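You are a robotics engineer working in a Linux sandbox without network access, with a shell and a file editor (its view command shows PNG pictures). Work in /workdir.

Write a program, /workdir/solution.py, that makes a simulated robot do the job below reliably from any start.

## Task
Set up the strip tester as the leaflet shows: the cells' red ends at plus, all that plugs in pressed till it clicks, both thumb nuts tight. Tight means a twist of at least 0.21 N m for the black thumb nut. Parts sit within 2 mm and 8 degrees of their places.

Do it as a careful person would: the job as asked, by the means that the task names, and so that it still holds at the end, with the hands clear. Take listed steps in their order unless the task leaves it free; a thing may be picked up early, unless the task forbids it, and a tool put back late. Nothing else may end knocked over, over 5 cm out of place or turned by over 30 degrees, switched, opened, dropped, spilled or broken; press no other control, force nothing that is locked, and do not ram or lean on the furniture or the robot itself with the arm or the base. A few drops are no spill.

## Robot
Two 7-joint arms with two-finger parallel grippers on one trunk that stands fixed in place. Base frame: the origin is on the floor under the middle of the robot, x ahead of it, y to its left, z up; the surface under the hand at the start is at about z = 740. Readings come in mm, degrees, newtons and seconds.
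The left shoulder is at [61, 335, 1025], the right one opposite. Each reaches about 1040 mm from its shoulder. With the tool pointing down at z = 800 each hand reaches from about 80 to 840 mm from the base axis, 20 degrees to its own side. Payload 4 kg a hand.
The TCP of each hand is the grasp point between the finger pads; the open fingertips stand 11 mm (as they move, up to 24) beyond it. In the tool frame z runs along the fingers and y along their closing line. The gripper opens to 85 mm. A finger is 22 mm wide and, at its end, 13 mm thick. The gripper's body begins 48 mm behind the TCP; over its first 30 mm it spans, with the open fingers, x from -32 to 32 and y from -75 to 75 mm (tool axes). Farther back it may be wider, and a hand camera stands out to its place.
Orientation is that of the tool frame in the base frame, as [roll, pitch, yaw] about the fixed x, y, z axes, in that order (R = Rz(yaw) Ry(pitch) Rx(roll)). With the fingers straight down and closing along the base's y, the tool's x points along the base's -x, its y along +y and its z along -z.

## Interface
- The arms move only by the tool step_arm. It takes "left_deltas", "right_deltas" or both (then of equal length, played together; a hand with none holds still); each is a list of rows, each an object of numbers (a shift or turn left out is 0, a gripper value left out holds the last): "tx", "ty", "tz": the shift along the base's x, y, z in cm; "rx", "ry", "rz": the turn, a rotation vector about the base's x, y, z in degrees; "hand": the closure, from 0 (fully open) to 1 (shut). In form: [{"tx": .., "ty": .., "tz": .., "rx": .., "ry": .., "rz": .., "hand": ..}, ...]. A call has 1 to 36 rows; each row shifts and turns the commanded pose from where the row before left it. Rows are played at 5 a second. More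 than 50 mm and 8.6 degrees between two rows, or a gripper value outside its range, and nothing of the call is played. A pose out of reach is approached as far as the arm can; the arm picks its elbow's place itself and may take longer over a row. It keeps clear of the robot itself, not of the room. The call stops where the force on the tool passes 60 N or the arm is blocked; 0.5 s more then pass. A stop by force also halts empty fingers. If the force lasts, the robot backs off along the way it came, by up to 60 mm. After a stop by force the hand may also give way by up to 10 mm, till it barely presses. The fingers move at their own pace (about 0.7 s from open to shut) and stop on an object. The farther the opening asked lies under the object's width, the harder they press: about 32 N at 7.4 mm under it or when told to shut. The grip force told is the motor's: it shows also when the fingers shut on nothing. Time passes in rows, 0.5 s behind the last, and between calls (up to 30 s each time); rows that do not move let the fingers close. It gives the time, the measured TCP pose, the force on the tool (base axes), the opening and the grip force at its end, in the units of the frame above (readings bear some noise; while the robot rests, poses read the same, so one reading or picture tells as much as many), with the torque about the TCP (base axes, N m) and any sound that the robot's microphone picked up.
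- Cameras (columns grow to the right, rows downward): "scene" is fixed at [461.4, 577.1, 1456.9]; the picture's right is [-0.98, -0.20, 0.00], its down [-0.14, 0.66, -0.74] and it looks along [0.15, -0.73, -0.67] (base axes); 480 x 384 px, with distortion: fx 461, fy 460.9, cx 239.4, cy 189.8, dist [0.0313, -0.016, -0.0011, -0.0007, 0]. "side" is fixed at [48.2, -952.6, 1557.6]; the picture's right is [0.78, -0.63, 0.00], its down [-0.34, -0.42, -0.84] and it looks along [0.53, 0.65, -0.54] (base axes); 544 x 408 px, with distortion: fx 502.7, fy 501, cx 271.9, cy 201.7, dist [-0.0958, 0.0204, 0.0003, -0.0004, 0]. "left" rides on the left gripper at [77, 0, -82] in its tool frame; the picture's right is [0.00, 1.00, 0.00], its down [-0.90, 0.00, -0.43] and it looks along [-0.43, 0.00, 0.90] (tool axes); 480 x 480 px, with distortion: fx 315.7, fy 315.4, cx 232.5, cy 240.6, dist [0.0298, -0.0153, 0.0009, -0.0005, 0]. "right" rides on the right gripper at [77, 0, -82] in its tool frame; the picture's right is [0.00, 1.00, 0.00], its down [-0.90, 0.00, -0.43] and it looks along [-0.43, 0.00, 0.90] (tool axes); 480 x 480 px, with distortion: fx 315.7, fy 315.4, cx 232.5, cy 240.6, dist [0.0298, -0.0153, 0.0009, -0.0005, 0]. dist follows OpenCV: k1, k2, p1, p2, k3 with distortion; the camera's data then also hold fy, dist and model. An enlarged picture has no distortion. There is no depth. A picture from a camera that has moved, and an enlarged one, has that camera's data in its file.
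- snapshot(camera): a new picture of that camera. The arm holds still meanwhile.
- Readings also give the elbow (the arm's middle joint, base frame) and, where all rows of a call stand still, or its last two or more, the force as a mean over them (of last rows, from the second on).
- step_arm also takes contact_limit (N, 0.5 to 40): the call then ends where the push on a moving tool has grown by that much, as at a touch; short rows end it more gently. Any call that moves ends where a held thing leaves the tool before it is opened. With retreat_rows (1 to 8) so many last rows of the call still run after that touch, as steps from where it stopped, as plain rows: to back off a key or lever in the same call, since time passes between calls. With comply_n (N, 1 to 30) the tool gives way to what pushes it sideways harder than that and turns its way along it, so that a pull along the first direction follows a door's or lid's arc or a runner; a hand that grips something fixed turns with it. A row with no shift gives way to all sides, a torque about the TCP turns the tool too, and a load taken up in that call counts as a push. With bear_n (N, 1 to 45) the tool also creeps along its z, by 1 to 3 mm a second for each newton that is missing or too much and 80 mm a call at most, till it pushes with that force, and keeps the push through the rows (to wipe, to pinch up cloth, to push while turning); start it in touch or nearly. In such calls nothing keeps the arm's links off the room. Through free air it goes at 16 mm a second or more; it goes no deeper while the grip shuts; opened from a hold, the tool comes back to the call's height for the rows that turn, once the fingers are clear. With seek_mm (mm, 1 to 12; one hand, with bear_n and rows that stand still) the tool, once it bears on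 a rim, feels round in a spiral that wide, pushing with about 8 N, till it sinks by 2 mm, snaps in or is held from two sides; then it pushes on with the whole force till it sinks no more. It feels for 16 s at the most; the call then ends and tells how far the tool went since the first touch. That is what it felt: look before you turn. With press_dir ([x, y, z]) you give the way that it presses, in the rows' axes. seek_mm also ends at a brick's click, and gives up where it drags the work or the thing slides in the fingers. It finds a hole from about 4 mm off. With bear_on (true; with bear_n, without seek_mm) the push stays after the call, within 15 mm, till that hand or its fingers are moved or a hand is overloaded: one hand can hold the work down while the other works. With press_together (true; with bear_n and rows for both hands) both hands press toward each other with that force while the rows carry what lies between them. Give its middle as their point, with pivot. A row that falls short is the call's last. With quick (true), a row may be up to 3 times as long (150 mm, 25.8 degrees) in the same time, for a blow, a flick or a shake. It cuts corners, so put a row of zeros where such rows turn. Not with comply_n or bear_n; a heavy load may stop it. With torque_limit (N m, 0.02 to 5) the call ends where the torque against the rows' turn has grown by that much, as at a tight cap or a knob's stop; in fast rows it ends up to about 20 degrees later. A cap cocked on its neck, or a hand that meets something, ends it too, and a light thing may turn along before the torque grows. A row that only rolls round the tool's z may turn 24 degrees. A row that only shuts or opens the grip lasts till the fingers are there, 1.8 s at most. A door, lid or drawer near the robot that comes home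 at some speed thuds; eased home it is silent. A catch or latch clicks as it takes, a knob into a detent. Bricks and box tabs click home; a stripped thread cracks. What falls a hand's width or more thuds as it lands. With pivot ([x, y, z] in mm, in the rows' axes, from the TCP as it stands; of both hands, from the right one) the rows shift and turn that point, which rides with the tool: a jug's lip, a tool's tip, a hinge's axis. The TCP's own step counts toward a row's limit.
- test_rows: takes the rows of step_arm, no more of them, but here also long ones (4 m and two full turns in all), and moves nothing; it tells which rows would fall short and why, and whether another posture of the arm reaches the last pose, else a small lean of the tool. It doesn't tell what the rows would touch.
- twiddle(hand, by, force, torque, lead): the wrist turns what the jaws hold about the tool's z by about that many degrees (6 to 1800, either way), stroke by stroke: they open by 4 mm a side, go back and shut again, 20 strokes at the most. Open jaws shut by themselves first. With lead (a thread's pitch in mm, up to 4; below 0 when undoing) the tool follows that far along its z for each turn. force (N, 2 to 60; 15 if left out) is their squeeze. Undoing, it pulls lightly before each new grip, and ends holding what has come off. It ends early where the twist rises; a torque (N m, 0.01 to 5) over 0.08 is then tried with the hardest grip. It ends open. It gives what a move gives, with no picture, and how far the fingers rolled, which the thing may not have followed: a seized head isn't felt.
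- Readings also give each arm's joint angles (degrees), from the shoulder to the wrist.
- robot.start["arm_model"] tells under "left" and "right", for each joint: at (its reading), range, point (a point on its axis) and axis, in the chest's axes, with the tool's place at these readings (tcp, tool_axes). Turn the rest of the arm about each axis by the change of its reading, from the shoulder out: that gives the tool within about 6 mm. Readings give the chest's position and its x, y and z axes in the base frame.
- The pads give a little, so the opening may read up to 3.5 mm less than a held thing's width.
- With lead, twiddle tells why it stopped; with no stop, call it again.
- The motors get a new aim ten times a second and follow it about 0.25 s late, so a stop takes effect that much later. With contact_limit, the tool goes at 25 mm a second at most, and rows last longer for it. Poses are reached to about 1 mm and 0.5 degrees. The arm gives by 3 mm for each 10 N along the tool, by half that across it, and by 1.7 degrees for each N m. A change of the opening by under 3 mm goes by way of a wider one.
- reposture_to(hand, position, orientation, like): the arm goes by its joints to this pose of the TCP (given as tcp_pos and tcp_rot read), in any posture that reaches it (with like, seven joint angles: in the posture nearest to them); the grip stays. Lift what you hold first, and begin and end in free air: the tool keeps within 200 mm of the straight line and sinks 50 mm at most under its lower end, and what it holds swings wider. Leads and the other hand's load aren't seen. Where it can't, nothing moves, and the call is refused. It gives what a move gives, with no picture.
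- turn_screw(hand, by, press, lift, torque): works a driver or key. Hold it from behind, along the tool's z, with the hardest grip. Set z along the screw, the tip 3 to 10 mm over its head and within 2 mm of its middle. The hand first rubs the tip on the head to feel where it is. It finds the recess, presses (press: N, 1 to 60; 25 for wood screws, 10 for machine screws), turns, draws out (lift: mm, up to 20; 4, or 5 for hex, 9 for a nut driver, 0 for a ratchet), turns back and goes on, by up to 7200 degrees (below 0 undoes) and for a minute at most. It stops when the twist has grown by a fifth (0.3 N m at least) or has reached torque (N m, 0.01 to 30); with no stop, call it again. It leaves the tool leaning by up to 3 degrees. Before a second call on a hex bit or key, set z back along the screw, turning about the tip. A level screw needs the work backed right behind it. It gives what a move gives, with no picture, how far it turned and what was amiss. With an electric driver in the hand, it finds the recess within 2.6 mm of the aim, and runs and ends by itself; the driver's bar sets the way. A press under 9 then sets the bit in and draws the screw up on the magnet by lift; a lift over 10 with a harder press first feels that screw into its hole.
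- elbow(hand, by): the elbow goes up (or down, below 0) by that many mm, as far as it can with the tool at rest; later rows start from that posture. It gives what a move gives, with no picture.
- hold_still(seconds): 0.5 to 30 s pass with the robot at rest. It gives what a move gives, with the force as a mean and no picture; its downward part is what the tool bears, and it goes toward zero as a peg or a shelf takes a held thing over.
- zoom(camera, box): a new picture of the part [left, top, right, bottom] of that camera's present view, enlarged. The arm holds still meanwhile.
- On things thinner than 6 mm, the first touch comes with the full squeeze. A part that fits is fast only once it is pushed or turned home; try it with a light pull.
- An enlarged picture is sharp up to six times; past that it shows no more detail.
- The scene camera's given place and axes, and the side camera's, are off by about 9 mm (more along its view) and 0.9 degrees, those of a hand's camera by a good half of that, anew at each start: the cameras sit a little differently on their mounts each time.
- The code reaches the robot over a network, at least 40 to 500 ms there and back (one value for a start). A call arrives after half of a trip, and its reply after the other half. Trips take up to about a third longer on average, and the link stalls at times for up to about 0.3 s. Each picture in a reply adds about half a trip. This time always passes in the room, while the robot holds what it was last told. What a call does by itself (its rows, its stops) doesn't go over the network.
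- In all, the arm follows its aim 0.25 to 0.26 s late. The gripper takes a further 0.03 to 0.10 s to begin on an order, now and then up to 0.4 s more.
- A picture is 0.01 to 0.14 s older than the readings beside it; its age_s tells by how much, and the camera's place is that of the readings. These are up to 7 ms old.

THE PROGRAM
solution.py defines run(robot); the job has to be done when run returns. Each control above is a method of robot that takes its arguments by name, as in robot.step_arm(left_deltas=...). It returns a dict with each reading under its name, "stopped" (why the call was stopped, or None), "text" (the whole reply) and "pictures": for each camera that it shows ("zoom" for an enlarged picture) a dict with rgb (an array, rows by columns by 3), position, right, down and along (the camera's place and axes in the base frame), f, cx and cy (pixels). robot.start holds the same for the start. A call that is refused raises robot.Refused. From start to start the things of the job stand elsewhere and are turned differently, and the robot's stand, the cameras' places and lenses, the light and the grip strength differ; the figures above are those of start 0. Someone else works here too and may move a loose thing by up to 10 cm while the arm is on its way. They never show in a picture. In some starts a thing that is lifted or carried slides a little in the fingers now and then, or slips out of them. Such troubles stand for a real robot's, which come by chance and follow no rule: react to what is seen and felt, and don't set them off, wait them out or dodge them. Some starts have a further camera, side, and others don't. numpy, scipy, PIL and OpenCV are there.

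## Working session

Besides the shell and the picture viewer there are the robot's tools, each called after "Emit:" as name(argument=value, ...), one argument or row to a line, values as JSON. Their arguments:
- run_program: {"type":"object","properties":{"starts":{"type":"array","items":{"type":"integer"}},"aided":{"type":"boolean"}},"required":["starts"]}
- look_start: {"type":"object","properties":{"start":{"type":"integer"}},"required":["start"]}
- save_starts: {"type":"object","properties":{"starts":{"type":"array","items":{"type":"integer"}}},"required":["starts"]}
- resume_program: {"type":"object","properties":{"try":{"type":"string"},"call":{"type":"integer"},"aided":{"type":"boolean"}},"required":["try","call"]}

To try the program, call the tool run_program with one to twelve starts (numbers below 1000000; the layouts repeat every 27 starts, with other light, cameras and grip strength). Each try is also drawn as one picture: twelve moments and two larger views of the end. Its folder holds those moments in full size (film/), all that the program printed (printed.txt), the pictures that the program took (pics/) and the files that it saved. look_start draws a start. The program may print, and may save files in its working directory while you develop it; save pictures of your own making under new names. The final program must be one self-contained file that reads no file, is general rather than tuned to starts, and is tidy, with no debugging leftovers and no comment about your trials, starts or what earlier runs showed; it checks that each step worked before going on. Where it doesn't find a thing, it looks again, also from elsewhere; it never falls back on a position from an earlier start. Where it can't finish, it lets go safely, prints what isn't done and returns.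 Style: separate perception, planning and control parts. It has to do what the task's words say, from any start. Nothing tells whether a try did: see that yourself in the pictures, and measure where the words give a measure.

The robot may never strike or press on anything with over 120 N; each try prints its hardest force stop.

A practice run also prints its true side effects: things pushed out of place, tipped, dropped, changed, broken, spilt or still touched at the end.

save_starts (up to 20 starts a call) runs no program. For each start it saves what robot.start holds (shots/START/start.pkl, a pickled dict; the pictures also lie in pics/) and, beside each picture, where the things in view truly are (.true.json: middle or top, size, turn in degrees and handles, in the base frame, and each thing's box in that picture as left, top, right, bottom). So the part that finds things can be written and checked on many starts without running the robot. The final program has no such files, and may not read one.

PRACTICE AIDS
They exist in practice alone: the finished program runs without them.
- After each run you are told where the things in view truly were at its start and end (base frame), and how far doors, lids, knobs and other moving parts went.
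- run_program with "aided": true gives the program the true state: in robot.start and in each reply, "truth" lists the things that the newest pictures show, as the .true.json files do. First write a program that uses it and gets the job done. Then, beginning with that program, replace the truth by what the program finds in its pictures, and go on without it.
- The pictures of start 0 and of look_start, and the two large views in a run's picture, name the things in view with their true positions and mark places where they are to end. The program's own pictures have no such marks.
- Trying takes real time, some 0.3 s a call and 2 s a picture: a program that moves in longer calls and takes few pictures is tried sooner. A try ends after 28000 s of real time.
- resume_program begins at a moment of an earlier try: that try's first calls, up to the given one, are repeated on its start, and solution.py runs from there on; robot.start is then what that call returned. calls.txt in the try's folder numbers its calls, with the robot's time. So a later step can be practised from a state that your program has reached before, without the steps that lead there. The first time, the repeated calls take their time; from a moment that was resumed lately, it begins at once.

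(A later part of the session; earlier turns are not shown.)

```bash
cd /workdir && cat src/p0_head.py src/p1_geometry.py src/p2_hand.py src/p3_kit.py
```

```text
import collections
import contextlib
import functools
import itertools

import cv2
import numpy as np
from scipy.spatial import ConvexHull, cKDTree
from scipy.spatial.transform import Rotation


# ======================================================================================
# Geometry
# ======================================================================================

UP = np.array([0.0, 0.0, 1.0])


def unit(v):
    v = np.asarray(v, float)
    return v / np.maximum(np.linalg.norm(v, axis=-1, keepdims=True), 1e-12)


def turn(vector):
    """Rotation matrix of a rotation vector in degrees."""
    return cv2.Rodrigues(np.radians(np.asarray(vector, float)).reshape(3, 1))[0]


def turn_vector(matrix):
    """Rotation vector, in degrees, of a rotation matrix."""
    return Rotation.from_matrix(matrix).as_rotvec(degrees=True)


def about_z(degrees):
    return turn([0, 0, degrees])


def turn_between(a, b):
    """The shortest rotation that takes direction a to direction b."""
    axis = np.cross(a, b)
    angle = np.degrees(np.arctan2(np.linalg.norm(axis), np.dot(a, b)))
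    if np.linalg.norm(axis) < 1e-9:
        axis = np.cross(a, np.eye(3)[np.argmin(np.abs(a))])
    return turn(unit(axis) * angle)


def angle_between(a, b):
    return np.degrees(np.arccos(np.clip((unit(a) * unit(b)).sum(-1), -1, 1)))


def wrap(degrees):
    return (degrees + 180.0) % 360.0 - 180.0


class Pose:
    """A rigid placement, or an array of them: position p and rotation matrix R."""

    def __init__(self, p=(0, 0, 0), R=None):
        self.p = np.array(p, float)
        self.R = np.eye(3) if R is None else np.array(R, float)

    @staticmethod
    def stack(poses):
        return Pose([pose.p for pose in poses], [pose.R for pose in poses])

    def __getitem__(self, index):
        return Pose(self.p[index], self.R[index])

    def __matmul__(self, other):
        return Pose(self.p + (self.R @ other.p[..., None])[..., 0], self.R @ other.R)

    def inverse(self):
        back = np.swapaxes(self.R, -1, -2)
        return Pose(-(back @ self.p[..., None])[..., 0], back)

    def apply(self, points):
        turned = np.asarray(points, float) @ np.swapaxes(self.R, -1, -2)
        return turned + (self.p[:, None] if self.p.ndim > 1 and turned.ndim > 2 else self.p)

    def local(self, points):
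        return (np.asarray(points, float) - self.p) @ self.R

    def shifted(self, by):
        return Pose(self.p + by, self.R)

    def raised(self, by):
        return Pose(self.p + by * UP, self.R)

    def nudged(self, step):
        """Shifted by step[:3] and turned about its own origin by step[3:], in outer axes."""
        return Pose(self.p + step[:3], turn(step[3:6]) @ self.R)

    def swung(self, rotation, point):
        """Turned by a rotation matrix about a point."""
        return Pose(point + (rotation @ (self.p - point)[..., None])[..., 0], rotation @ self.R)

    def gap(self, other):
        """Distance and angle to another pose."""
        return np.linalg.norm(self.p - other.p), np.linalg.norm(turn_vector(self.R @ other.R.T))

    @property
    def heading(self):
        return np.degrees(np.arctan2(self.R[1, 0], self.R[0, 0]))

    @property
    def tilt(self):
        return angle_between(self.R[..., 2], UP)


class Solid:
    """A convex body, given by its corners."""

    def __init__(self, corners):
        self.corners = np.asarray(corners, float)
        hull = ConvexHull(self.corners)
        planes, face_of = np.unique(np.round(hull.equations, 4) + 0.0, axis=0, return_inverse=True)
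        self.normals, self.offsets = planes[:, :3], planes[:, 3]
        self.edges = []
        for i, (triangle, around) in enumerate(zip(hull.simplices, hull.neighbors)):
            for k, j in enumerate(around):
                if i < j and self.normals[face_of[i]] @ self.normals[face_of[j]] < 0.9999:
                    a, b = self.corners[np.delete(triangle, k)]
                    self.edges.append((a, b, self.normals[face_of[i]], self.normals[face_of[j]]))
        self.centre = (self.corners.min(0) + self.corners.max(0)) / 2
        self.radius = np.linalg.norm(self.corners - self.centre, axis=1).max()

    def distance(self, points):
        """Lower bound of the distance of points to the body; negative inside."""
        return (points @ self.normals.T + self.offsets).max(-1)

    def top(self, pose, x, y):
        """Height of the body's upper surface over the places x, y, when it has this pose; 0 beside it."""
        normals = self.normals @ pose.R.T
        room = pose.p @ normals.T - self.offsets - x[..., None] * normals[:, 0] - y[..., None] * normals[:, 1]
        rising = normals[:, 2] > 0
        heights = (room + 0.4 * np.hypot(*normals[:, :2].T)) / np.where(rising, normals[:, 2] + 1e-9, normals[:, 2] - 1e-9)
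        top = heights[..., rising].min(-1)
        return np.where(top >= heights[..., ~rising].max(-1), top, 0.0)

    def hides(self, eye, points, grow=0.0):
        """Whether the lines of sight from eye to points pass through the body."""
        at_eye = self.normals @ eye + self.offsets - grow
        slope = (points - eye) @ self.normals.T
        with np.errstate(divide="ignore", invalid="ignore"):
            crossing = -at_eye / slope
        enter = np.where(slope < 0, crossing, 0.0).max(1)
        leave = np.where(slope > 0, crossing, 1.0).min(1)
        return np.maximum(enter, 0.0) < np.minimum(leave, 1.0)


def box(x, y, z, at=(0, 0)):
    """A box over the ranges x, y, z; a single number is a width about zero."""
    spans = [(-s / 2, s / 2) if np.isscalar(s) else s for s in (x, y, z)]
    return Solid(np.array(list(itertools.product(*spans))) + [*at, 0])


def lathe(profile, at=(0, 0), sides=32):
    """A body of revolution about an upright axis, from (radius, height) pairs."""
    angles = np.arange(sides) * 2 * np.pi / sides
    return Solid([(at[0] + r * np.cos(a), at[1] + r * np.sin(a), z) for r, z in profile for a in angles])


def cylinder(radius, z, at=(0, 0), sides=32):
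    return lathe([(radius, z[0]), (radius, z[1])], at, sides)


def circle(radius, z, at=(0, 0), facing=1.0, sides=24):
    """A round mark on a level face, as a list of edges."""
    angles = np.arange(sides + 1) * 2 * np.pi / sides
    reach = radius / np.cos(np.pi / sides)
    return outline([(at[0] + reach * np.cos(a), at[1] + reach * np.sin(a), z) for a in angles], facing)


def oblong(x, y, z, at):
    """A rectangular mark on a level face, as a list of edges."""
    return outline([(at[0] + a * x / 2, at[1] + b * y / 2, z) for a, b in ((-1, -1), (1, -1), (1, 1), (-1, 1), (-1, -1))])


def outline(points, facing=1.0):
    """A line drawn on a level face, as a list of edges."""
    points = np.asarray(points, float)
    return [(a, b, facing * UP, facing * UP) for a, b in zip(points[:-1], points[1:])]


class Shape:
    """Solids and surface marks, with sample points along all of their edges."""

    def __init__(self, solids, marks=(), spacing=1.5, creases=True):
        self.solids = list(solids)
        self.corners = np.vstack([s.corners for s in self.solids])
        self.centre = (self.corners.min(0) + self.corners.max(0)) / 2
        self.radius = np.linalg.norm(self.corners - self.centre, axis=1).max()
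        rows = []
        for owner, edges in [*enumerate(s.edges for s in self.solids), (-1, marks)]:
            for a, b, one, other in edges:
                count = max(1, int(round(np.linalg.norm(b - a) / spacing)))
                inner = owner < 0 or (creases and one @ other < 0.8)
                for t in (np.arange(count) + 0.5) / count:
                    rows.append([*(a + t * (b - a)), *unit(b - a), *one, *other, inner, owner])
        rows = np.array(rows)
        for k, solid in enumerate(self.solids):
            lifted = rows[:, :3] + 0.05 * UP
            rows = rows[(rows[:, 13] == k) | (rows[:, 13] < 0) | (solid.distance(lifted) > 0.01)]
        self.points, self.tangents, self.one, self.other = (rows[:, k:k + 3] for k in (0, 3, 6, 9))
        self.inner, self.owner = rows[:, 12] > 0, rows[:, 13].astype(int)

    def distance(self, points):
        return np.min([s.distance(points) for s in self.solids], axis=0)

    def hides(self, eye, points, grow=0.0):
        return np.any([s.hides(eye, points, grow) for s in self.solids], axis=0)

    def visible_edges(self, eye):
        """Indices of the edge samples that an eye sees, and which of them lie on the outline."""
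        sight = unit(eye - self.points)
        one, other = (self.one * sight).sum(1), (self.other * sight).sum(1)
        rim = one * other < 0
        seen = np.flatnonzero(rim | (self.inner & (np.minimum(one, other) > 0.15)))
        seen = seen[~self.hides(eye, self.points[seen], -0.1)]
        return seen, rim[seen]
# ======================================================================================
# The robot's hand and arms
# ======================================================================================

TOOL_DOWN = np.diag([-1.0, 1.0, -1.0])
CAMERA_MOUNT = Pose([77.0, 0.0, -81.5], about_z(90) @ turn([-25.44, 0, 0]))
PICTURE_SIZE = 480
FULL_OPENING = 85.0
PAD_HALF_WIDTH = 11.0


def fingertip(opening):
    """How far the fingertips stand beyond the TCP at this opening."""
    return np.sqrt(57.1 ** 2 - (opening / 2 - 4.9) ** 2) - 32.5


# Boxes in the tool frame, as ranges of x, y and z, that enclose the gripper's body, the wrist and the camera.
HAND_BOXES = [((-32, 32), (-40, 40), (-80, -49)), ((-38, 38), (-44, 44), (-150, -80)), ((-46, 46), (-46, 46), (-350, -135)),
              ((62, 100), (-15, 15), (-135, -78)), ((-54, 78), (-47, 47), (-168, -135)), ((-54, 62), (-40, 40), (-135, -82))]


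def finger_boxes(opening, held=None):
    """Boxes that enclose the fingers. With held, they cover all positions between that width and the opening."""
    inner, outer = (opening if held is None else held) / 2, opening / 2
    tip, back, knuckle = fingertip(2 * inner), fingertip(opening), outer + 33
    finger = [((-11, 11), (inner, outer + 7.5), (back - 38, tip)),
              ((-8, 8), (inner, outer + 13), (back - 38, tip - 3)),
              ((-14, 14), (inner, outer + 18), (back - 58, tip - 35)),
              ((-11, 11), (inner, knuckle), (back - 62, tip - 41)),
              ((-20, 20), (inner, outer + 16), (-90, tip - 41)),
              ((-14, 14), (30, (2 * knuckle + 70) / 3), (-70, tip - 52)),
              ((-14, 14), (30, (knuckle + 140) / 3), (-80, tip - 66)),
              ((-14, 14), (30, 70), (-100, tip - 80))]
    return finger + [(x, (-y[1], -y[0]), z) for x, y, z in finger]


@functools.lru_cache(maxsize=None)
def hand_points(opening, held=None):
    """Points on the hand's surface in the tool frame, and how much room each needs round it to cover the gaps."""
    boxes = np.array(HAND_BOXES + finger_boxes(opening, held), float)
    centres, halves = boxes.mean(2), np.ptp(boxes, axis=2) / 2
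    points, pads = [], []
    for centre, half in zip(centres, halves):
        spacing = 3.7 if centre[2] + half[2] > 0 else 12.0 if centre[2] > -110 else 20.0
        grid = np.array(list(itertools.product(*[np.linspace(-1, 1, int(2 * h / spacing) + 2) for h in half])))
        skin = centre + half * grid[np.abs(grid).max(1) == 1]
        skin = skin[~(np.abs(skin[:, None] - centres) < halves - 0.1).all(2).any(1)]
        points.append(skin)
        pads.append(np.full(len(skin), 0.0 if spacing < 4 else spacing / 2))
    return np.vstack(points), np.concatenate(pads)


def tool_axes(yaw, lean=(0.0, 0.0)):
    """Tool orientation from a yaw and from the degrees that the fingers lean toward +x and +y."""
    return turn([lean[1], -lean[0], 0]) @ about_z(yaw) @ TOOL_DOWN


def yaw_and_lean(R):
    lean = unit(R[:2, 2]) * angle_between(R[:, 2], -UP)
    return Pose(R=turn([lean[1], -lean[0], 0]).T @ R @ TOOL_DOWN).heading, lean


def in_rows(path, stride=46.0, swing=8.2):
    """The poses after the first, with more put between them where one row would be too long."""
    poses = []
    for a, b in zip(path, path[1:]):
        step = np.r_[b.p - a.p, turn_vector(b.R @ a.R.T)]
        count = int(max(np.linalg.norm(step[:3]) / stride, np.linalg.norm(step[3:]) / swing)) + 1
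        poses += [a.nudged(step * k / count) for k in range(1, count + 1)]
    return poses


class Arm:
    """What one arm can reach, and its latest readings. shunned lists tool poses at which it has failed."""

    LONGEST, SHORTEST = 727.0, 275.0
    HOME_JOINTS = [-23, 14, 0, 100, 0, 70, 133]

    def __init__(self, name, start):
        self.name = name
        self.side = 1.0 if name == "left" else -1.0
        model = start["arm_model"][name]
        joints = np.array(model["point"])
        self.shoulder = joints[1] + start["chest position"]
        self.upper = np.linalg.norm(joints[3] - joints[1])
        self.fore = np.linalg.norm(joints[5] - joints[3])
        self.hand = np.linalg.norm(model["tcp"] - joints[5])
        self.camera_offset = np.zeros(3)
        self.camera = CAMERA_MOUNT
        lens = start["pictures"][name]
        self.focal, self.principal = lens["f"], np.array([lens["cx"], lens["cy"]])
        self.white = None
        self.shunned = []
        self.home = Pose([380, self.side * 470, 1030], tool_axes(self.side * 70))
        self.read(start)
        self.aim = self.pose

    def read(self, reply):
        def value(key):
            return np.array(reply[f"{self.name}_{key}"], float)

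        self.pose = Pose(value("tcp_pos"), Rotation.from_euler("xyz", value("tcp_rot"), degrees=True).as_matrix())
        self.opening = float(value("gripper_width"))
        self.squeeze = float(value("grip_force"))
        self.force, self.torque = value("contact_force"), value("wrist_torque")
        self.joints, self.elbow = value("joint angles"), value("elbow")

    @property
    def give(self):
        """How far the force on the tool has pushed it from where it is told to be."""
        return 0.15 * (self.force + self.pose.R[:, 2] * (self.force @ self.pose.R[:, 2]))

    def settle(self, aim):
        """Update where the tool is told to be, from the last row's pose if the rows ran to their end."""
        felt = self.pose.shifted(-self.give * (np.linalg.norm(self.force) > 3))
        if aim is None or np.linalg.norm(aim.p - felt.p) > 3 or np.linalg.norm(turn_vector(aim.R @ felt.R.T)) > 1.5:
            self.aim = felt
        else:
            self.aim = aim.nudged(0.4 * np.r_[felt.p - aim.p, turn_vector(felt.R @ aim.R.T)])

    @property
    def swivel(self):
        """Degrees that the elbow stands turned away from its highest place."""
        along = unit(self.wrist(self.pose))
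        elbow = self.elbow - self.shoulder
        return angle_between(elbow - (elbow @ along) * along, UP - along[2] * along)

    def wrist(self, pose):
        """The wrist's place, seen from the shoulder."""
        return pose.p - self.hand * pose.R[..., 2] - self.shoulder

    def posture(self, pose):
        """Shoulder-to-wrist distance, wrist bend and wrist roll at tool poses, with the elbow up."""
        line = self.wrist(pose)
        stretch = np.linalg.norm(line, axis=-1, keepdims=True)
        along = line / stretch
        cosine = np.clip((self.fore ** 2 + stretch ** 2 - self.upper ** 2) / (2 * self.fore * stretch), -1, 1)
        forearm = along * cosine - unit(UP - along[..., 2:] * along) * np.sqrt(1 - cosine ** 2)
        x, y, z = np.einsum("...i,...ij->j...", forearm, pose.R)
        return stretch[..., 0], np.degrees(np.arccos(np.clip(z, -1, 1))), -self.side * np.degrees(np.arctan2(y, x))

    def strain(self, pose):
        """How awkward tool poses are for this arm: 0 is easy, infinity is out of reach."""
        stretch, bend, roll = self.posture(pose)
        across = -self.side * (self.wrist(pose) + self.shoulder)[..., 1]
        possible = ((self.SHORTEST < stretch) & (stretch < self.LONGEST + 3) & (7 < bend) & (bend < 110)
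                    & (np.abs(roll) < 165) & (across < 260))
        excess = [(stretch - 700) / 22, (340 - stretch) / 50, (30 - bend) / 10, (bend - 100) / 10,
                  (np.abs(roll) - 125) / 30, (across - 80) / 100]
        dislike = sum(np.clip(9 - np.linalg.norm(pose.p - other.p, axis=-1) / 20
                              - 12 * np.linalg.norm(pose.R - other.R, axis=(-2, -1)), 0, 6) for other in self.shunned)
        return np.where(possible, np.sum(np.maximum(excess, 0) ** 2, axis=0) + dislike, np.inf)

    def eased(self, pose, pivot):
        """Tool poses, tipped about a point as far as is needed to bring them within reach, and by how much."""
        tipped = 0.0
        for _ in range(2):
            line = pose.p - self.shoulder
            far = np.linalg.norm(line, axis=-1)
            cosine = (far ** 2 + self.hand ** 2 - (self.LONGEST - 3) ** 2) / (2 * far * self.hand)
            angle = np.maximum(angle_between(pose.R[..., 2], line) - np.degrees(np.arccos(np.clip(cosine, -1, 1))), 0)
            axis = unit(np.cross(pose.R[..., 2], line))
            pose = pose.swung(Rotation.from_rotvec(axis * angle[..., None], degrees=True).as_matrix(), pivot)
            tipped = tipped + angle
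        return pose, tipped

    def drawn_in(self, pose):
        """The pose, moved level toward the shoulder as far as is needed to reach it."""
        line = self.wrist(pose)
        room = np.sqrt(max((self.LONGEST + 2) ** 2 - line[2] ** 2, 0.0))
        return pose.shifted(-unit(line * [1, 1, 0]) * max(np.linalg.norm(line[:2]) - room, 0.0))

    def glide(self, start, goal, roll):
        """Poses from start to goal, turning the way round that the wrist's range allows.

        roll is the wrist's roll at the start. Also gives the roll at the goal.
        """
        (yaw0, lean0), (yaw1, lean1) = yaw_and_lean(start.R), yaw_and_lean(goal.R)

        def between(swing, shares):
            return [Pose(start.p + t * (goal.p - start.p), tool_axes(yaw0 + t * swing, lean0 + t * (lean1 - lean0)))
                    for t in shares]

        swing = wrap(yaw1 - yaw0)
        rolls = self.posture(Pose.stack(between(swing, np.linspace(0, 1, 9))))[2]
        end = roll + wrap(rolls[0] - roll) + wrap(np.diff(rolls)).sum()
        swing -= self.side * 360 * round((rolls[-1] - end) / 360)
        turning = abs(swing) + np.linalg.norm(lean1 - lean0)
        count = int(max(np.linalg.norm(goal.p - start.p) / 42, turning / 8)) + 1
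        return between(swing, np.arange(1, count + 1) / count), rolls[-1]

    def legs(self, corners):
        """The ways from where the tool is to each corner in turn, kept within reach."""
        legs, start, roll = [], self.aim, self.joints[6]
        for corner in corners:
            poses, roll = self.glide(start, corner, roll)
            legs.append([start, *map(self.drawn_in, poses)])
            start = legs[-1][-1]
        return legs
# ======================================================================================
# The kit: shapes of the tester and of its parts, and where the leaflet puts them
# ======================================================================================

TABLE = 740.0
DECK = TABLE + 34.0

# Places on the tester: x from its front to its back, y to the left, from the middle of the deck.
RAIL_X, ROW_X = 34.0, -44.0
SOCKETS = {"fuse": (ROW_X, -14), "relay": (ROW_X, -47), "green lamp": (ROW_X, -83), "red lamp": (ROW_X, -117)}
SLOTS = np.arange(-2.5, 3) * 21
POSTS = (-104, 104)
CELL_BAYS = (39.5, 105.5)
THREAD_PITCH = 1.25
NUT_TRAVEL = 7.5

HALF_TURNS = [(0, 0, 0), (0, 0, 180)]
ROUND = [(0, 0, angle) for angle in range(0, 360, 15)]


class Tint:
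    """A range of colours: two colour differences and brightness, all relative to the tester's deck.

    printed is the share of the surface that is covered with fine print.
    """

    def __init__(self, red_green, yellow_blue, brightness, printed=0.0):
        self.printed = printed
        self.low, self.high = np.array([red_green, yellow_blue, brightness], np.float32).T

    def likeness(self, colours):
        r, g, b = np.moveaxis(colours, -1, 0)
        light = (r + g + b) / 3
        features = ((r - g) / (light + 0.1), ((r + g) / 2 - b) / (light + 0.1), light)
        off = sum(np.maximum(np.maximum(low - f, f - high), 0) ** 2
                  for f, low, high in zip(features, self.low, self.high))
        return np.exp(-off / 0.1 ** 2)


class Pinch:
    """Two opposite faces that the fingers can hold: the axis between them and the box that they bound."""

    def __init__(self, axis, solid, slides=(-4, 0, 4)):
        self.axis, self.slides = axis, slides
        self.low, self.high = solid.corners.min(0), solid.corners.max(0)


class Kind:
    """A sort of part or fixture.

    tints pairs colour ranges with points inside it. turns are the rotations that leave it alike.
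    tumbles are the ways that it may lie after a fall, perches those in which it may rest on a holder.
    lead is how far it travels in its guide on the tester, and clicks whether it snaps home there.
    """

    def __init__(self, name, shape, tints=(), turns=HALF_TURNS, pinches=(), tumbles=(), perches=(),
                 lead=0.0, clicks=False):
        self.name, self.shape, self.pinches, self.lead, self.clicks = name, shape, pinches, lead, clicks
        self.tints = [(tint, np.array(points, float)) for tint, points in tints]
        self.turns = Pose.stack([Pose(R=turn(vector)) for vector in turns])
        self.core = np.vstack([solid.centre + share * (solid.corners[::len(solid.corners) // 8] - solid.centre)
                               for solid in shape.solids[:3] for share in (0.15, 0.5, 0.85)])
        self.upright = self.resting((0, 0, 0))
        self.tumbles = [self.resting(vector) for vector in tumbles]
        self.perches = [self.resting(vector, lift) for vector, lift in perches]

    def resting(self, vector, lift=0.0):
        """The pose, turned so, in which its lowest point is lift over the table and its middle over the origin."""
        R = turn(vector)
        return Pose([*-(R @ self.shape.centre)[:2], TABLE + lift - (self.shape.corners @ R[2]).min()], R)


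def both_signs(*values):
    return list(itertools.product(*[(-value, value) for value in values]))


def lattice(x, y, z):
    return list(itertools.product(x, y, z))


def plug_in(name, body, plug, tint, pins=()):
    """A box on a plug."""
    x, y, _ = body.corners.max(0) - 3.5
    return Kind(name, Shape([body, plug, *pins]), [(tint, lattice((-x, 0, x), (-y, y), [body.centre[2]]))],
                pinches=[Pinch(0, body), Pinch(1, body)], tumbles=[(90, 0, 0), (0, 90, 0), (180, 0, 0)],
                lead=7, clicks=True)


def lamp(name, tint):
    """A dome on a plug."""
    body = lathe([(9.8, 7), (9.7, 17), (8.9, 20.6), (6.8, 23.5), (3.7, 25.4), (1, 26)], sides=24)
    return Kind(name, Shape([body, cylinder(7, (0, 7), sides=16)], creases=False),
                [(tint, lattice((-4, 4), (-4, 4), (12, 19)))], ROUND, [Pinch(1, box(0.1, 19.4, (7, 19)), (-6, 0, 6))],
                [(90, 0, 0)], lead=7, clicks=True)


def wheel(name, radius, bore, height, tint, points, lead):
    """A cylinder with a bore, alike from both ends."""
    marks = circle(bore, height / 2) + circle(bore, -height / 2, facing=-1)
    flips = [turn_vector(turn(vector) @ turn([180, 0, 0])) for vector in ROUND]
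    return Kind(name, Shape([cylinder(radius, (-height / 2, height / 2))], marks), [(tint, points)], ROUND + flips,
                [Pinch(1, box(0.1, 2 * radius, height), (-8, 0, 8))], [(90, 0, 0)], lead=lead)


WHITE = Tint((-0.08, 0.08), (-0.08, 0.12), (0.7, 2))

BLOCK = plug_in("probe block", box(30, 18, (7, 20)), box(21, 12, (0, 7)), Tint((0.25, 0.8), (0.15, 0.65), (0.2, 0.75)),
                [cylinder(1.25, (20, 25), at, 6) for at in both_signs(5.5, 4.5)])
RELAY = plug_in("relay", box(27.6, 19.8, (7.5, 36.8)), box(20, 14, (0, 7.5)), Tint((-0.7, -0.2), (-1.3, -0.5), (0.2, 0.8)))
FUSE = plug_in("fuse", box(23.6, 11.8, (7.5, 24.5)), box(17, 7, (0, 7.5)), Tint((0.05, 0.5), (0.55, 1.5), (0.3, 1.1)))
GREEN_LAMP = lamp("green lamp", Tint((-1.5, -0.55), (0, 0.6), (0.2, 0.8)))
RED_LAMP = lamp("red lamp", Tint((0.8, 2.2), (0.3, 1.2), (0.2, 0.8)))
NUT = wheel("thumb nut", 13.8, 4.2, 15, Tint((-0.15, 0.15), (-0.15, 0.15), (0, 0.42)),
            lattice((-6, 6), (-6, 6), [0]), lead=8.5)
SLEEVE = wheel("spacer sleeve", 8.6, 5, 33, Tint((-0.3, 0.1), (-0.35, 0.15), (0.2, 1.5)),
               lattice((-4.5, 4.5), (-4.5, 4.5), [15]), lead=57)
STOP = Kind("end stop",
            Shape([box((-5, 14), 48, (0, 32)), *[box((-14, -5), y, (0, 32)) for y in ((-24, -17.5), (17.5, 24))]],
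                  [edge for y in (-12, 12) for edge in circle(3.7, 32, (4.5, y)) + circle(3.7, 0, (4.5, y), -1)]),
            [(WHITE, lattice((0, 9), (-20, -4, 4, 20), [30]))], [(0, 0, 0)],
            [Pinch(1, box(28, 48, (0, 32))), Pinch(0, box((-5, 14), 12, (0, 32)), [0])],
            [(0, 90, 0), (0, -90, 0), (90, 0, 0), (-90, 0, 0), (180, 0, 0)], lead=9)
STRIP = Kind("sample strip",
             Shape([box(125, 34, (3.8, 5.4)), box(124, 28, (0, 3.8))],
                   [edge for x in SLOTS for edge in oblong(5.4, 6, 5.4, (x + 1, -3.9)) + oblong(3.2, 8, 5.4, (x - 8.3, -3.4))]
                   + [edge for x in SLOTS[1:] - 10.5 for edge in outline([(x, -15, 5.4), (x, 15, 5.4)])]),
             [(Tint((-0.12, 0.03), (-0.2, 0.03), (0.55, 1.3), 0.2), lattice(SLOTS, (3, 9), [5.4])),
              (Tint((-0.2, 0.2), (-0.2, 0.2), (0, 0.55)), lattice(SLOTS + 1, [-3.9], [5.4]))], [(0, 0, 0)],
             [Pinch(1, box(124, 34, (0, 5.6)), range(-50, 51, 10))],
             perches=[((0, 0, 0), 12), ((0, 0, 0), 5), ((0, 9, 0), 0), ((0, -9, 0), 0), ((18, 0, 0), 0), ((-18, 0, 0), 0)],
             lead=6)
PLATE = Kind("press plate", Shape([box(238, 48, (0, 8))], [edge for x in POSTS for edge in circle(5, 8, (x, 0))]),
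             [(Tint((-0.3, 0), (-0.3, 0.03), (0.5, 1.4)), lattice((-90, -45, 0, 45, 90), (-15, 15), [4]))],
             pinches=[Pinch(1, box(238, 48, (0, 8)), range(-60, 61, 15))],
             perches=[((0, 0, 0), 12), ((0, 4, 0), 0), ((26, 0, 0), 0)], lead=24)
CELL = Kind("cell", Shape([Solid(cylinder(7, (-25, 25), sides=24).corners[:, ::-1])]),
            [(Tint((-1.2, -0.35), (-0.6, -0.1), (0.2, 0.9)), lattice((-20, -10, 0, 7), (-2, 2), [0])),
             (Tint((0.6, 2.2), (0.2, 1.2), (0.2, 0.9)), lattice((17, 21), (-2, 2), [0]))],
            [(angle, 0, 0) for angle in range(0, 360, 15)], [Pinch(1, box(50, 14, 0.1), (-8, 0, 8))],
            perches=[((0, 0, 0), 4)], lead=11, clicks=True)

HOLDERS = [
    Kind("cell holder",
         Shape([box(90, 68, (0, 4)), *[box(4, 6, (4, 12), at[:2]) for at in lattice((-34.5, -15.5, 15.5, 34.5), (-20, 20), [0])]],
               creases=False), [(WHITE, lattice((-40, 0, 40), (-30, 30), [4]))]),
    Kind("strip holder", Shape([box(40, 144, (0, 4)), box(12, 124, (4, 12))], creases=False),
         [(WHITE, lattice((-15, 15), (-68, 68), [4]))]),
    Kind("plate holder", Shape([box(32, 180, (0, 4)), *[box(30, 10, (4, 12), (0, y)) for y in (-60, 60)]], creases=False),
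         [(Tint((-0.25, 0.08), (-0.25, 0.12), (0.6, 2)), lattice([0], (-75, -30, 30, 75), [4]))])]

TESTER_MARKS = Shape([box(148, 276, (-34, 0)), box(30.7, 125.8, (0, 8), (RAIL_X, 0)),
                      box(24.4, 14.5, (0, 8), SOCKETS["fuse"]), box(28.5, 22.5, (0, 8), SOCKETS["relay"]),
                      cylinder(11.9, (0, 8), SOCKETS["green lamp"]), cylinder(11.9, (0, 8), SOCKETS["red lamp"]),
                      *[box(21.8, 2.5, (0, 15.5), (ROW_X, y - 29.1)) for y in CELL_BAYS]], creases=False)
TESTER = Kind("tester", Shape([*TESTER_MARKS.solids,
                               *[box(24, 22, (-34, -28), (0, y)) for y in (-149, 149)],
                               *[cylinder(4, (0, 57), (RAIL_X, y), 12) for y in POSTS],
                               *[cylinder(3, (0, 9), (RAIL_X + x, y), 8) for x, y in both_signs(12, 74.5)],
                               *[box(22, 60, (0, 3), (ROW_X, y)) for y in CELL_BAYS],
                               *[box(22, 2.5, (0, 15.5), (ROW_X, y + 28)) for y in CELL_BAYS],
                               *[box(4, 6, (0, 14), (ROW_X + x, bay + y)) for bay in CELL_BAYS for x, y in both_signs(8.5, 19)]],
                              spacing=6, creases=False))


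def place(x, y, z, heading=0):
    return Pose([x, y, z], about_z(heading))


# The leaflet's steps in their order; each lists kinds and their places on the tester.
LEAFLET = [[(BLOCK, place(RAIL_X, y, 1)) for y in SLOTS],
           [(STOP, place(RAIL_X, 70 * side, 0, 90 * side)) for side in (-1, 1)],
           [(STRIP, place(RAIL_X, 0, 26, -90))],
           [(SLEEVE, place(RAIL_X, y, 16.5)) for y in POSTS],
           [(PLATE, place(RAIL_X, 0, 33, 90))],
           [(NUT, place(RAIL_X, y, 56)) for y in POSTS],
           [(CELL, place(ROW_X, y, 10, -90)) for y in CELL_BAYS],
           [(kind, place(*SOCKETS[kind.name], 1)) for kind in (FUSE, RELAY)],
           [(kind, place(*SOCKETS[kind.name], 1)) for kind in (GREEN_LAMP, RED_LAMP)]]
```

```bash
cd /workdir && cat src/p7_bench.py src/p8_plan.py
```

```text
SEARCH_MIDDLE, SEARCH_HALF = (-30, 0, 0), (320, 480)


def stereo_points(a, b, nearest=110.0, focal=260.0, size=520):
    """Points in space that two views, taken side by side, both show."""
    base = b.pose.p - a.pose.p
    down = unit(np.cross(a.pose.R[:, 2] + b.pose.R[:, 2], base))
    axes = np.c_[unit(base), down, np.cross(unit(base), down)]
    span = 16 * int(focal * np.linalg.norm(base) / nearest / 16 + 1)
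    u, v = np.meshgrid(np.arange(size + span, dtype=np.float32), np.arange(size, dtype=np.float32))
    rays = np.dstack([(u - size / 2 - span) / focal, (v - size / 2) / focal, np.ones_like(u)]) @ axes.T
    images, masks, greys = [], [], []
    for view in (a, b):
        pixels = view.project(view.pose.p + rays)
        images.append(view.sample(view.rgb, pixels))
        masks.append(cv2.erode(view.sample(view.clear, pixels, cv2.INTER_NEAREST), np.ones((7, 7))))
        greys.append(cv2.GaussianBlur(images[-1].mean(2, dtype=np.float32), (0, 0), 0.8))
    matcher = cv2.StereoSGBM_create(0, span, 3, 216, 864, 1, 31, 12, 60, 2, cv2.STEREO_SGBM_MODE_HH4)
    shift = matcher.compute(*images).astype(np.float32) / 16
    one, other = greys[0], cv2.remap(greys[1], u - shift, v, cv2.INTER_LINEAR)

    def covariance(p, q):
        return cv2.blur(p * q, (9, 7)) - cv2.blur(p, (9, 7)) * cv2.blur(q, (9, 7))

    alike = covariance(one, other) / np.sqrt((covariance(one, one) + 4) * (covariance(other, other) + 4))
    shared = masks[0] & cv2.remap(masks[1], u - shift, v, cv2.INTER_NEAREST)
    sure = (shift > 5) & (shared > 0) & (alike > 0.85) & (np.abs(cv2.Sobel(one, -1, 1, 0)) > 24)
    return a.pose.p + rays[sure] * focal * np.linalg.norm(base) / shift[sure, None]


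class Bench:
    """What is known to be on the table: the tester, fixtures, loose and fitted parts, and other clutter."""

    LOW, SIZE = np.array([-340, -620]), (760, 1240)

    def __init__(self, tester):
        self.tester = Part(TESTER, tester)
        self.fixtures, self.loose, self.fitted = [], [], []
        self.corner = np.round(tester.p[:2]).astype(int) + self.LOW
        self.clutter = np.zeros(self.SIZE, np.float32)
        self.extent = self.tester.corners[:, :2]

    @property
    def fixed(self):
        return [self.tester, *self.fixtures, *self.fitted]

    @property
    def missing(self):
        """How many parts of each kind are neither fitted nor known to lie about."""
        wanted = collections.Counter(kind for step in LEAFLET for kind, _ in step)
        return wanted - collections.Counter(part.kind for part in self.fitted + self.loose)

    def cells(self, points):
        index = np.rint(points[..., :2] - self.corner).astype(np.int32)
        return np.clip(index[..., 0], 0, self.SIZE[0] - 1), np.clip(index[..., 1], 0, self.SIZE[1] - 1)

    def heights(self, things):
        """Map of the things' tops, one cell to a square millimetre."""
        heights = np.zeros(self.SIZE, np.float32)
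        for thing in things:
            points = thing.tops
            np.maximum.at(heights, self.cells(points), points[:, 2])
        return heights

    def map_clutter(self, points):
        """Enter as obstacles the points that stand on the table in clusters and belong to no known thing."""
        points = points[(points[:, 2] > TABLE + 10) & (np.abs(points[:, :2] - self.corner - np.array(self.SIZE) / 2)
                                                       < np.array(self.SIZE) / 2).all(1)]
        points = points[cKDTree(points).query(points, 14)[0][:, -1] < 6]
        known = grown(self.heights(self.fixed + self.loose), 12)
        points = points[known[self.cells(points)] == 0]
        np.maximum.at(self.clutter, self.cells(points), points[:, 2])
        self.clutter = grown(self.clutter, 3)
        _, label, statistics, _ = cv2.connectedComponentsWithStats((self.clutter > 0).astype(np.uint8))
        self.clutter[statistics[label, cv2.CC_STAT_AREA] < 190] = 0
        self.clutter = cv2.erode(self.clutter, np.ones((5, 5)))
        # What stands tall behind the tester is taken to go on rising where the cameras lose sight of it.
        back = self.clutter[self.cells(self.tester.corners)[0].max():]
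        rise = 2.0 * np.arange(len(back))[:, None]
        ramp = np.maximum.accumulate(np.where(back > TABLE + 50, back - rise, -np.inf)) + rise
        ramp = cv2.morphologyEx(np.maximum(ramp, 0).astype(np.float32), cv2.MORPH_CLOSE, np.ones((1, 41)))
        np.maximum(back, np.minimum(ramp - 15, TABLE + 320), out=back)
        unseen = np.abs(np.arange(self.SIZE[1]) + self.LOW[1]) > SEARCH_HALF[1]
        self.clutter[:, unseen] = np.maximum(self.clutter[:, unseen], TABLE + 130)

    def add_loose(self, parts):
        """Enter parts that were found, and take them out of the clutter."""
        self.loose += parts
        self.clutter[(grown(self.heights(parts), 12) > 0) & (self.clutter < TABLE + 50)] = 0
        self.extent = np.vstack([self.extent, *[part.centre[:2] for part in parts]])


def grown(heights, radius, start=0):
    """A height map with everything on it widened by a radius; start is the radius that it has been widened by."""
    for step in range(start, radius):
        heights = cv2.dilate(heights, cv2.getStructuringElement(cv2.MORPH_RECT if step % 5 in (0, 3) else cv2.MORPH_CROSS, (3, 3)))
    return heights
# ======================================================================================
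# Planning: grasps, routes and viewpoints
# ======================================================================================

BLOCKED = 60.0
REGRASP = 5.0
STEEPEST_LEAN = 63.0
STROKE_STEP = 8


class Relief:
    """The heights of everything on the bench, for telling how much room the hand has."""

    RADII = np.array([0, 1, 2, 3, 5, 7, 10, 14, 20, 30])

    def __init__(self, bench, without=None, sleeved=()):
        """without is a thing to leave out; so are the posts inside the sleeved poses."""
        self.bench = bench
        things = [thing for thing in bench.fixed + bench.loose if thing is not without]
        heights = np.maximum(bench.heights(things), bench.clutter)
        for pose in sleeved:
            cv2.circle(heights, tuple(map(int, bench.cells(pose.p)[::-1])), 7, DECK, -1)
        fragile = grown(bench.heights([thing for thing in bench.fitted if thing.kind.clicks and thing is not without]), 1)
        self.layers = [np.maximum(heights, fragile) + 0.3]
        for inner, outer in zip(self.RADII[:-2], self.RADII[1:-1]):
            self.layers.append(grown(self.layers[-1], outer, inner) + np.float32(0.7 * (outer - inner)))

    def crowding(self, tools, points, pads):
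        """The cost of each tool pose for how near it brings the hand to the table and to things."""
        costs = [np.zeros(0)]
        for first in range(0, len(tools.p), 400):
            world = tools[first:first + 400].apply(points[None])
            height, cells = world[..., 2], self.bench.cells(world)
            pose, point = np.nonzero(height < self.layers[-1][cells])
            near = cells[0][pose, point], cells[1][pose, point]
            room = self.RADII[sum(height[pose, point] >= layer[near] for layer in self.layers)]
            each = np.interp(room - pads[point], [-9, -4, 0, 1, 2, 3, 5, 7, 10, 14], [45, 22, 9, 6, 3, 1.6, 0.7, 0.35, 0.15, 0])
            each[room == 0] = BLOCKED
            cost = 0.004 * np.bincount(pose, each, len(world))
            worst = np.zeros(len(world))
            np.maximum.at(worst, pose, each)
            over_table = (height - 0.4 * pads).min(1) - TABLE
            costs.append(cost + worst + np.interp(over_table, [0.5, 0.9, 1.5, 2.5, 4], [9 * BLOCKED, 4, 1.2, 0.4, 0]))
        return np.concatenate(costs)

    def shortfall(self, tools, points, margin=20):
        """How far tool poses must rise for the points that ride with them to pass everything by a margin."""
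        world = tools.apply(points[None] if tools.p.ndim > 1 else points)
        layer = self.layers[np.searchsorted(self.RADII, margin)]
        return (np.maximum(layer[self.bench.cells(world)], TABLE + 0.7 * margin) - world[..., 2]).max(-1)


class Grasps:
    """Ways to hold a part: tool poses in the part's frame, with the widths held and costs for a poor hold."""

    def __init__(self, poses, widths, costs):
        self.poses, self.widths, self.costs = poses, np.asarray(widths, float), np.asarray(costs, float)

    def __getitem__(self, index):
        return Grasps(self.poses[index], self.widths[index], self.costs[index])


def pinch_grasps(kind, pinch):
    """The grasps on one pair of faces, without those that the part's symmetry repeats."""
    middle, half = (pinch.low + pinch.high) / 2, (pinch.high - pinch.low) / 2
    closing, along = np.eye(3)[pinch.axis], np.eye(3)[1 - pinch.axis]
    width, length, height = 2 * half @ closing, half @ along, half[2]
    face = np.array([middle + u * along + v * UP for u in np.linspace(-length, length, int(1.5 * length) + 1)
                     for v in np.linspace(-height, height, int(1.5 * height) + 1)])
    turned, poses = [], []
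    for angle, sign in itertools.product(np.radians(np.arange(0, 360, 10)), (1, -1)):
        inward = np.sin(angle) * along - np.cos(angle) * UP
        R = np.c_[np.cross(sign * closing, inward), sign * closing, inward]
        if any(np.abs(alike - R).max((1, 2)).min() < 1e-3 for alike in turned):
            continue
        turned.append(kind.turns.R @ R)
        depth = height * abs(np.cos(angle)) + min(length, PAD_HALF_WIDTH + 2) * abs(np.sin(angle))
        for slide in pinch.slides:
            past = (slide - np.clip(slide, -length, length)) * np.sin(angle)
            poses += [Pose(middle + slide * along + (tip - past - fingertip(width)) * inward, R)
                      for tip in np.linspace(-0.5 * depth, depth + 6, 11)]
    poses = Pose.stack(poses)
    on_pad = poses.inverse().apply(face[None])
    short = fingertip(width) - on_pad[..., 2]
    touch = np.clip(np.minimum(np.minimum(short, 34 - short), PAD_HALF_WIDTH - np.abs(on_pad[..., 0])) / 3, 0, 1) + 1e-9
    centre = touch @ face / touch.sum(1, keepdims=True)
    hold = np.minimum(touch.sum(1) / (0.75 * touch.sum(1).max()), 1)
    lopsided = np.abs((centre - kind.shape.centre) @ along) / (5 + 0.45 * length)
    points, pads = hand_points(round(width + 2))
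    near = np.flatnonzero(points[:, 2] > -95)[::3]
    usable = hold > 0.18
    room = kind.shape.distance(poses[usable].apply(points[None, near])) - 0.5 * pads[near]
    usable[usable] = room.min(1) > 0
    return Grasps(poses, np.full(len(hold), width), 4 * (1 - hold) ** 3 + lopsided ** 2)[usable]


@functools.lru_cache(maxsize=None)
def grasps_of(kind):
    sets = [pinch_grasps(kind, pinch) for pinch in kind.pinches]
    poses = Pose(np.vstack([grasps.poses.p for grasps in sets]), np.vstack([grasps.poses.R for grasps in sets]))
    return Grasps(poses, np.concatenate([grasps.widths for grasps in sets]), np.concatenate([grasps.costs for grasps in sets]))


def stances(arm, kind, pose, grasps, relief, fitting=False, rough=False):
    """For each grasp, the cost and tool pose of the arm's best way to hold a part that has this pose.

    fitting is true where the pose is the part's place on the tester. rough checks fewer points of the hand.
    """
    tools = (pose @ kind.turns)[:, None] @ grasps.poses[None]
    costs = np.full(tools.p.shape[:2], np.inf)
    index = np.nonzero(tools.R[..., 2, 2] < -np.cos(np.radians(STEEPEST_LEAN)))
    if len(index[0]):
        rise, centre = kind.lead + 4 if fitting else 10, pose.apply(kind.shape.centre)
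        pivot = np.r_[centre[:2], pose.apply(kind.shape.corners)[:, 2].min()] if fitting else centre
        raised, tipped = arm.eased(tools[index].raised(rise), pivot + rise * UP)
        tool = raised.raised(-rise)
        cost = (arm.strain(raised) + np.where(tipped < (9 if fitting else 12), (tipped / (2 if fitting else 3)) ** 2, np.inf)
                + (angle_between(tool.R[..., 2], -UP) / 45) ** 2 + np.abs(arm.posture(tool)[2] - arm.joints[6]) / 700)
        tools.p[index], tools.R[index], costs[index] = tool.p, tool.R, cost
        base = costs.copy()
        for stride, kept in ((23, 8), (5, 2)) if rough else ((23, 12), (5, 3), (1, 1)):
            for width in np.unique(grasps.widths):
                chosen = np.isfinite(costs) & (grasps.widths == width)
                points, pads = hand_points(round(width + 6), round(width))
                costs[chosen] = base[chosen] + relief.crowding(tools[chosen], points[::stride], pads[::stride])
            costs[(costs > base + 2 * BLOCKED) | (costs.argsort(0).argsort(0) >= kept)] = np.inf
    best = costs.argmin(0), np.arange(costs.shape[1])
    return costs[best], tools[best]


class Move:
    """One carry: the arm, the part, the tool pose and width to take it with, and where it goes."""

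    def __init__(self, cost, arm, part, pick, width, goal, fitting):
        self.cost, self.arm, self.part, self.pick, self.width = cost, arm, part, pick, width
        self.goal, self.fitting = goal, fitting


def cheapest(moves):
    return min((move for move in moves if move and np.isfinite(move.cost)), key=lambda move: move.cost, default=None)


def direct_move(bench, arms, parts, goals, busy, fitting=True, guise=None):
    """The cheapest move that takes one of the parts straight to one of the goals, or None.

    busy is the arm that is at work already. guise is a pose and grasps to use in place of the part's own.
    """
    kind, moves = parts[0].kind, []
    relief = Relief(bench, parts[0] if len(parts) == 1 else None, goals * (fitting and kind is SLEEVE))
    grasps = guise[1] if guise else grasps_of(kind)
    puts = {arm: np.array([stances(arm, kind, goal, grasps, relief, fitting)[0] for goal in goals]) + grasps.costs
            for arm in arms}
    for part in parts:
        relief = Relief(bench, part)
        for arm, put in puts.items():
            useful = np.flatnonzero(put.min(0) < min(put.min() + 20, 3 * BLOCKED))
            if len(useful):
                costs, picks = stances(arm, kind, guise[0] if guise else part.pose, grasps[useful], relief)
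                costs = costs + put[:, useful] + 0.6 * (arm is not busy)
                goal, best = np.unravel_index(costs.argmin(), costs.shape)
                moves.append(Move(costs[goal, best], arm, part, picks[best], grasps.widths[useful[best]], goals[goal], fitting))
    return cheapest(moves)


def guises(part):
    """Poses near the part's own, with grasps that would hold it askew: enough to fetch it out of a tight place."""
    kind, found = part.kind, []
    for pinch in kind.pinches:
        axis = part.pose.R[:, pinch.axis]
        grasps = grasps_of(kind)[np.abs(grasps_of(kind).poses.R[:, pinch.axis, 1]) > 0.9]
        poses = [part.pose.swung(about_z(angle), part.centre) for angle in (-28, -20, -12, 12, 20, 28)] * (len(kind.turns.p) < 3)
        if 0.07 < abs(axis[2]) < 0.6:
            level = part.pose.swung(turn_between(axis, unit(axis * [1, 1, 0])), part.centre)
            poses.append(level.raised(max(part.corners[:, 2].min(), TABLE) - level.apply(kind.shape.corners)[:, 2].min()))
        for pose in poses:
            across = (part.corners - pose.apply((pinch.low + pinch.high) / 2)) @ pose.R[:, pinch.axis]
            width = max(2 * np.abs(across).max(), grasps.widths[0])
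            if width < grasps.widths[0] + 14:
                found.append((pose, Grasps(grasps.poses, np.full(len(grasps.costs), width), grasps.costs + 4)))
    return found


def free_spots(bench, part, count=3):
    """The roomiest places on the table, among the things on it, for putting a part down."""
    things = [thing for thing in bench.fixed + bench.loose if thing is not part]
    free = np.maximum(bench.heights(things), bench.clutter) == 0
    within = np.zeros(bench.SIZE, np.uint8)
    cv2.fillConvexPoly(within, cv2.convexHull(np.stack(bench.cells(bench.extent)[::-1], 1)), 1)
    room = np.minimum(cv2.distanceTransform(free.astype(np.uint8), cv2.DIST_L2, 3),
                      cv2.distanceTransform(within, cv2.DIST_L2, 3) * 2 + 15 * within)
    places = np.moveaxis(np.indices(bench.SIZE), 0, -1) + bench.corner
    merit = np.minimum(room, 55) - 0.04 * np.linalg.norm(places - bench.tester.pose.apply([-170, 0, 0])[:2], axis=2)
    spots = []
    for _ in range(count):
        spots.append(places[np.unravel_index(merit.argmax(), merit.shape)])
        merit[np.linalg.norm(places - spots[-1], axis=2) < 110] = -np.inf
    return spots


def rest_poses(bench, part, relief):
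    """Poses on free parts of the table in which a part could be put down."""
    kind, poses = part.kind, []
    tumbled = (part.pose @ kind.turns).tilt.min() > 45
    for spot, rest in itertools.product(free_spots(bench, part), [kind.upright] + kind.tumbles * int(tumbled)):
        alike = []
        for heading in range(0, 360, 30):
            pose = Pose([*spot, 0], about_z(heading)) @ rest
            new = not any(np.abs(R - pose.R).max((1, 2)).min() < 1e-3 for R in alike)
            if new and (relief.layers[4][bench.cells(pose.apply(kind.shape.points))] < TABLE).all():
                alike.append(pose.R @ kind.turns.R)
                poses.append(pose)
    return poses


def staged_move(bench, arms, part, goals, busy):
    """The first move of the cheapest way to a goal on which the part is put down and taken anew, or None."""
    kind, relief = part.kind, Relief(bench, part, goals * (part.kind is SLEEVE))
    rests = rest_poses(bench, part, relief)
    if not rests:
        return None
    grasps = grasps_of(kind)[::2]

    def holds(pose, **options):
        return np.concatenate([stances(arm, kind, pose, grasps, relief, **options)[0] + grasps.costs / 2 for arm in arms])

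    def first_move(guise):
        costs = (between + holds(guise[0] if guise else part.pose)).min(1) + onward
        moves = []
        for index in np.argsort(costs)[:2]:
            move = np.isfinite(costs[index]) and direct_move(bench, arms, [part], [rests[index]], busy, False, guise)
            if move:
                move.cost += onward[index]
                moves.append(move)
        return cheapest(moves)

    between = np.array([holds(rest, rough=True) for rest in rests])
    onward = (between + np.min([holds(goal, fitting=True) for goal in goals], axis=0)).min(1) + REGRASP
    onward = np.minimum(onward, (between + (between + onward[:, None]).min(0)).min(1) + REGRASP)
    move = first_move(None)
    if move and move.cost < onward.min() + 14:
        return move
    return cheapest([move, *map(first_move, guises(part))])


def best_move(bench, arms, parts, goals, busy):
    """The next move toward getting one of the parts to one of the goals, or None."""
    move = direct_move(bench, arms, parts, goals, busy)
    if move and move.cost < 10:
        return move
    return cheapest([move, *[staged_move(bench, arms, part, goals, busy) for part in parts[:2]]])
```

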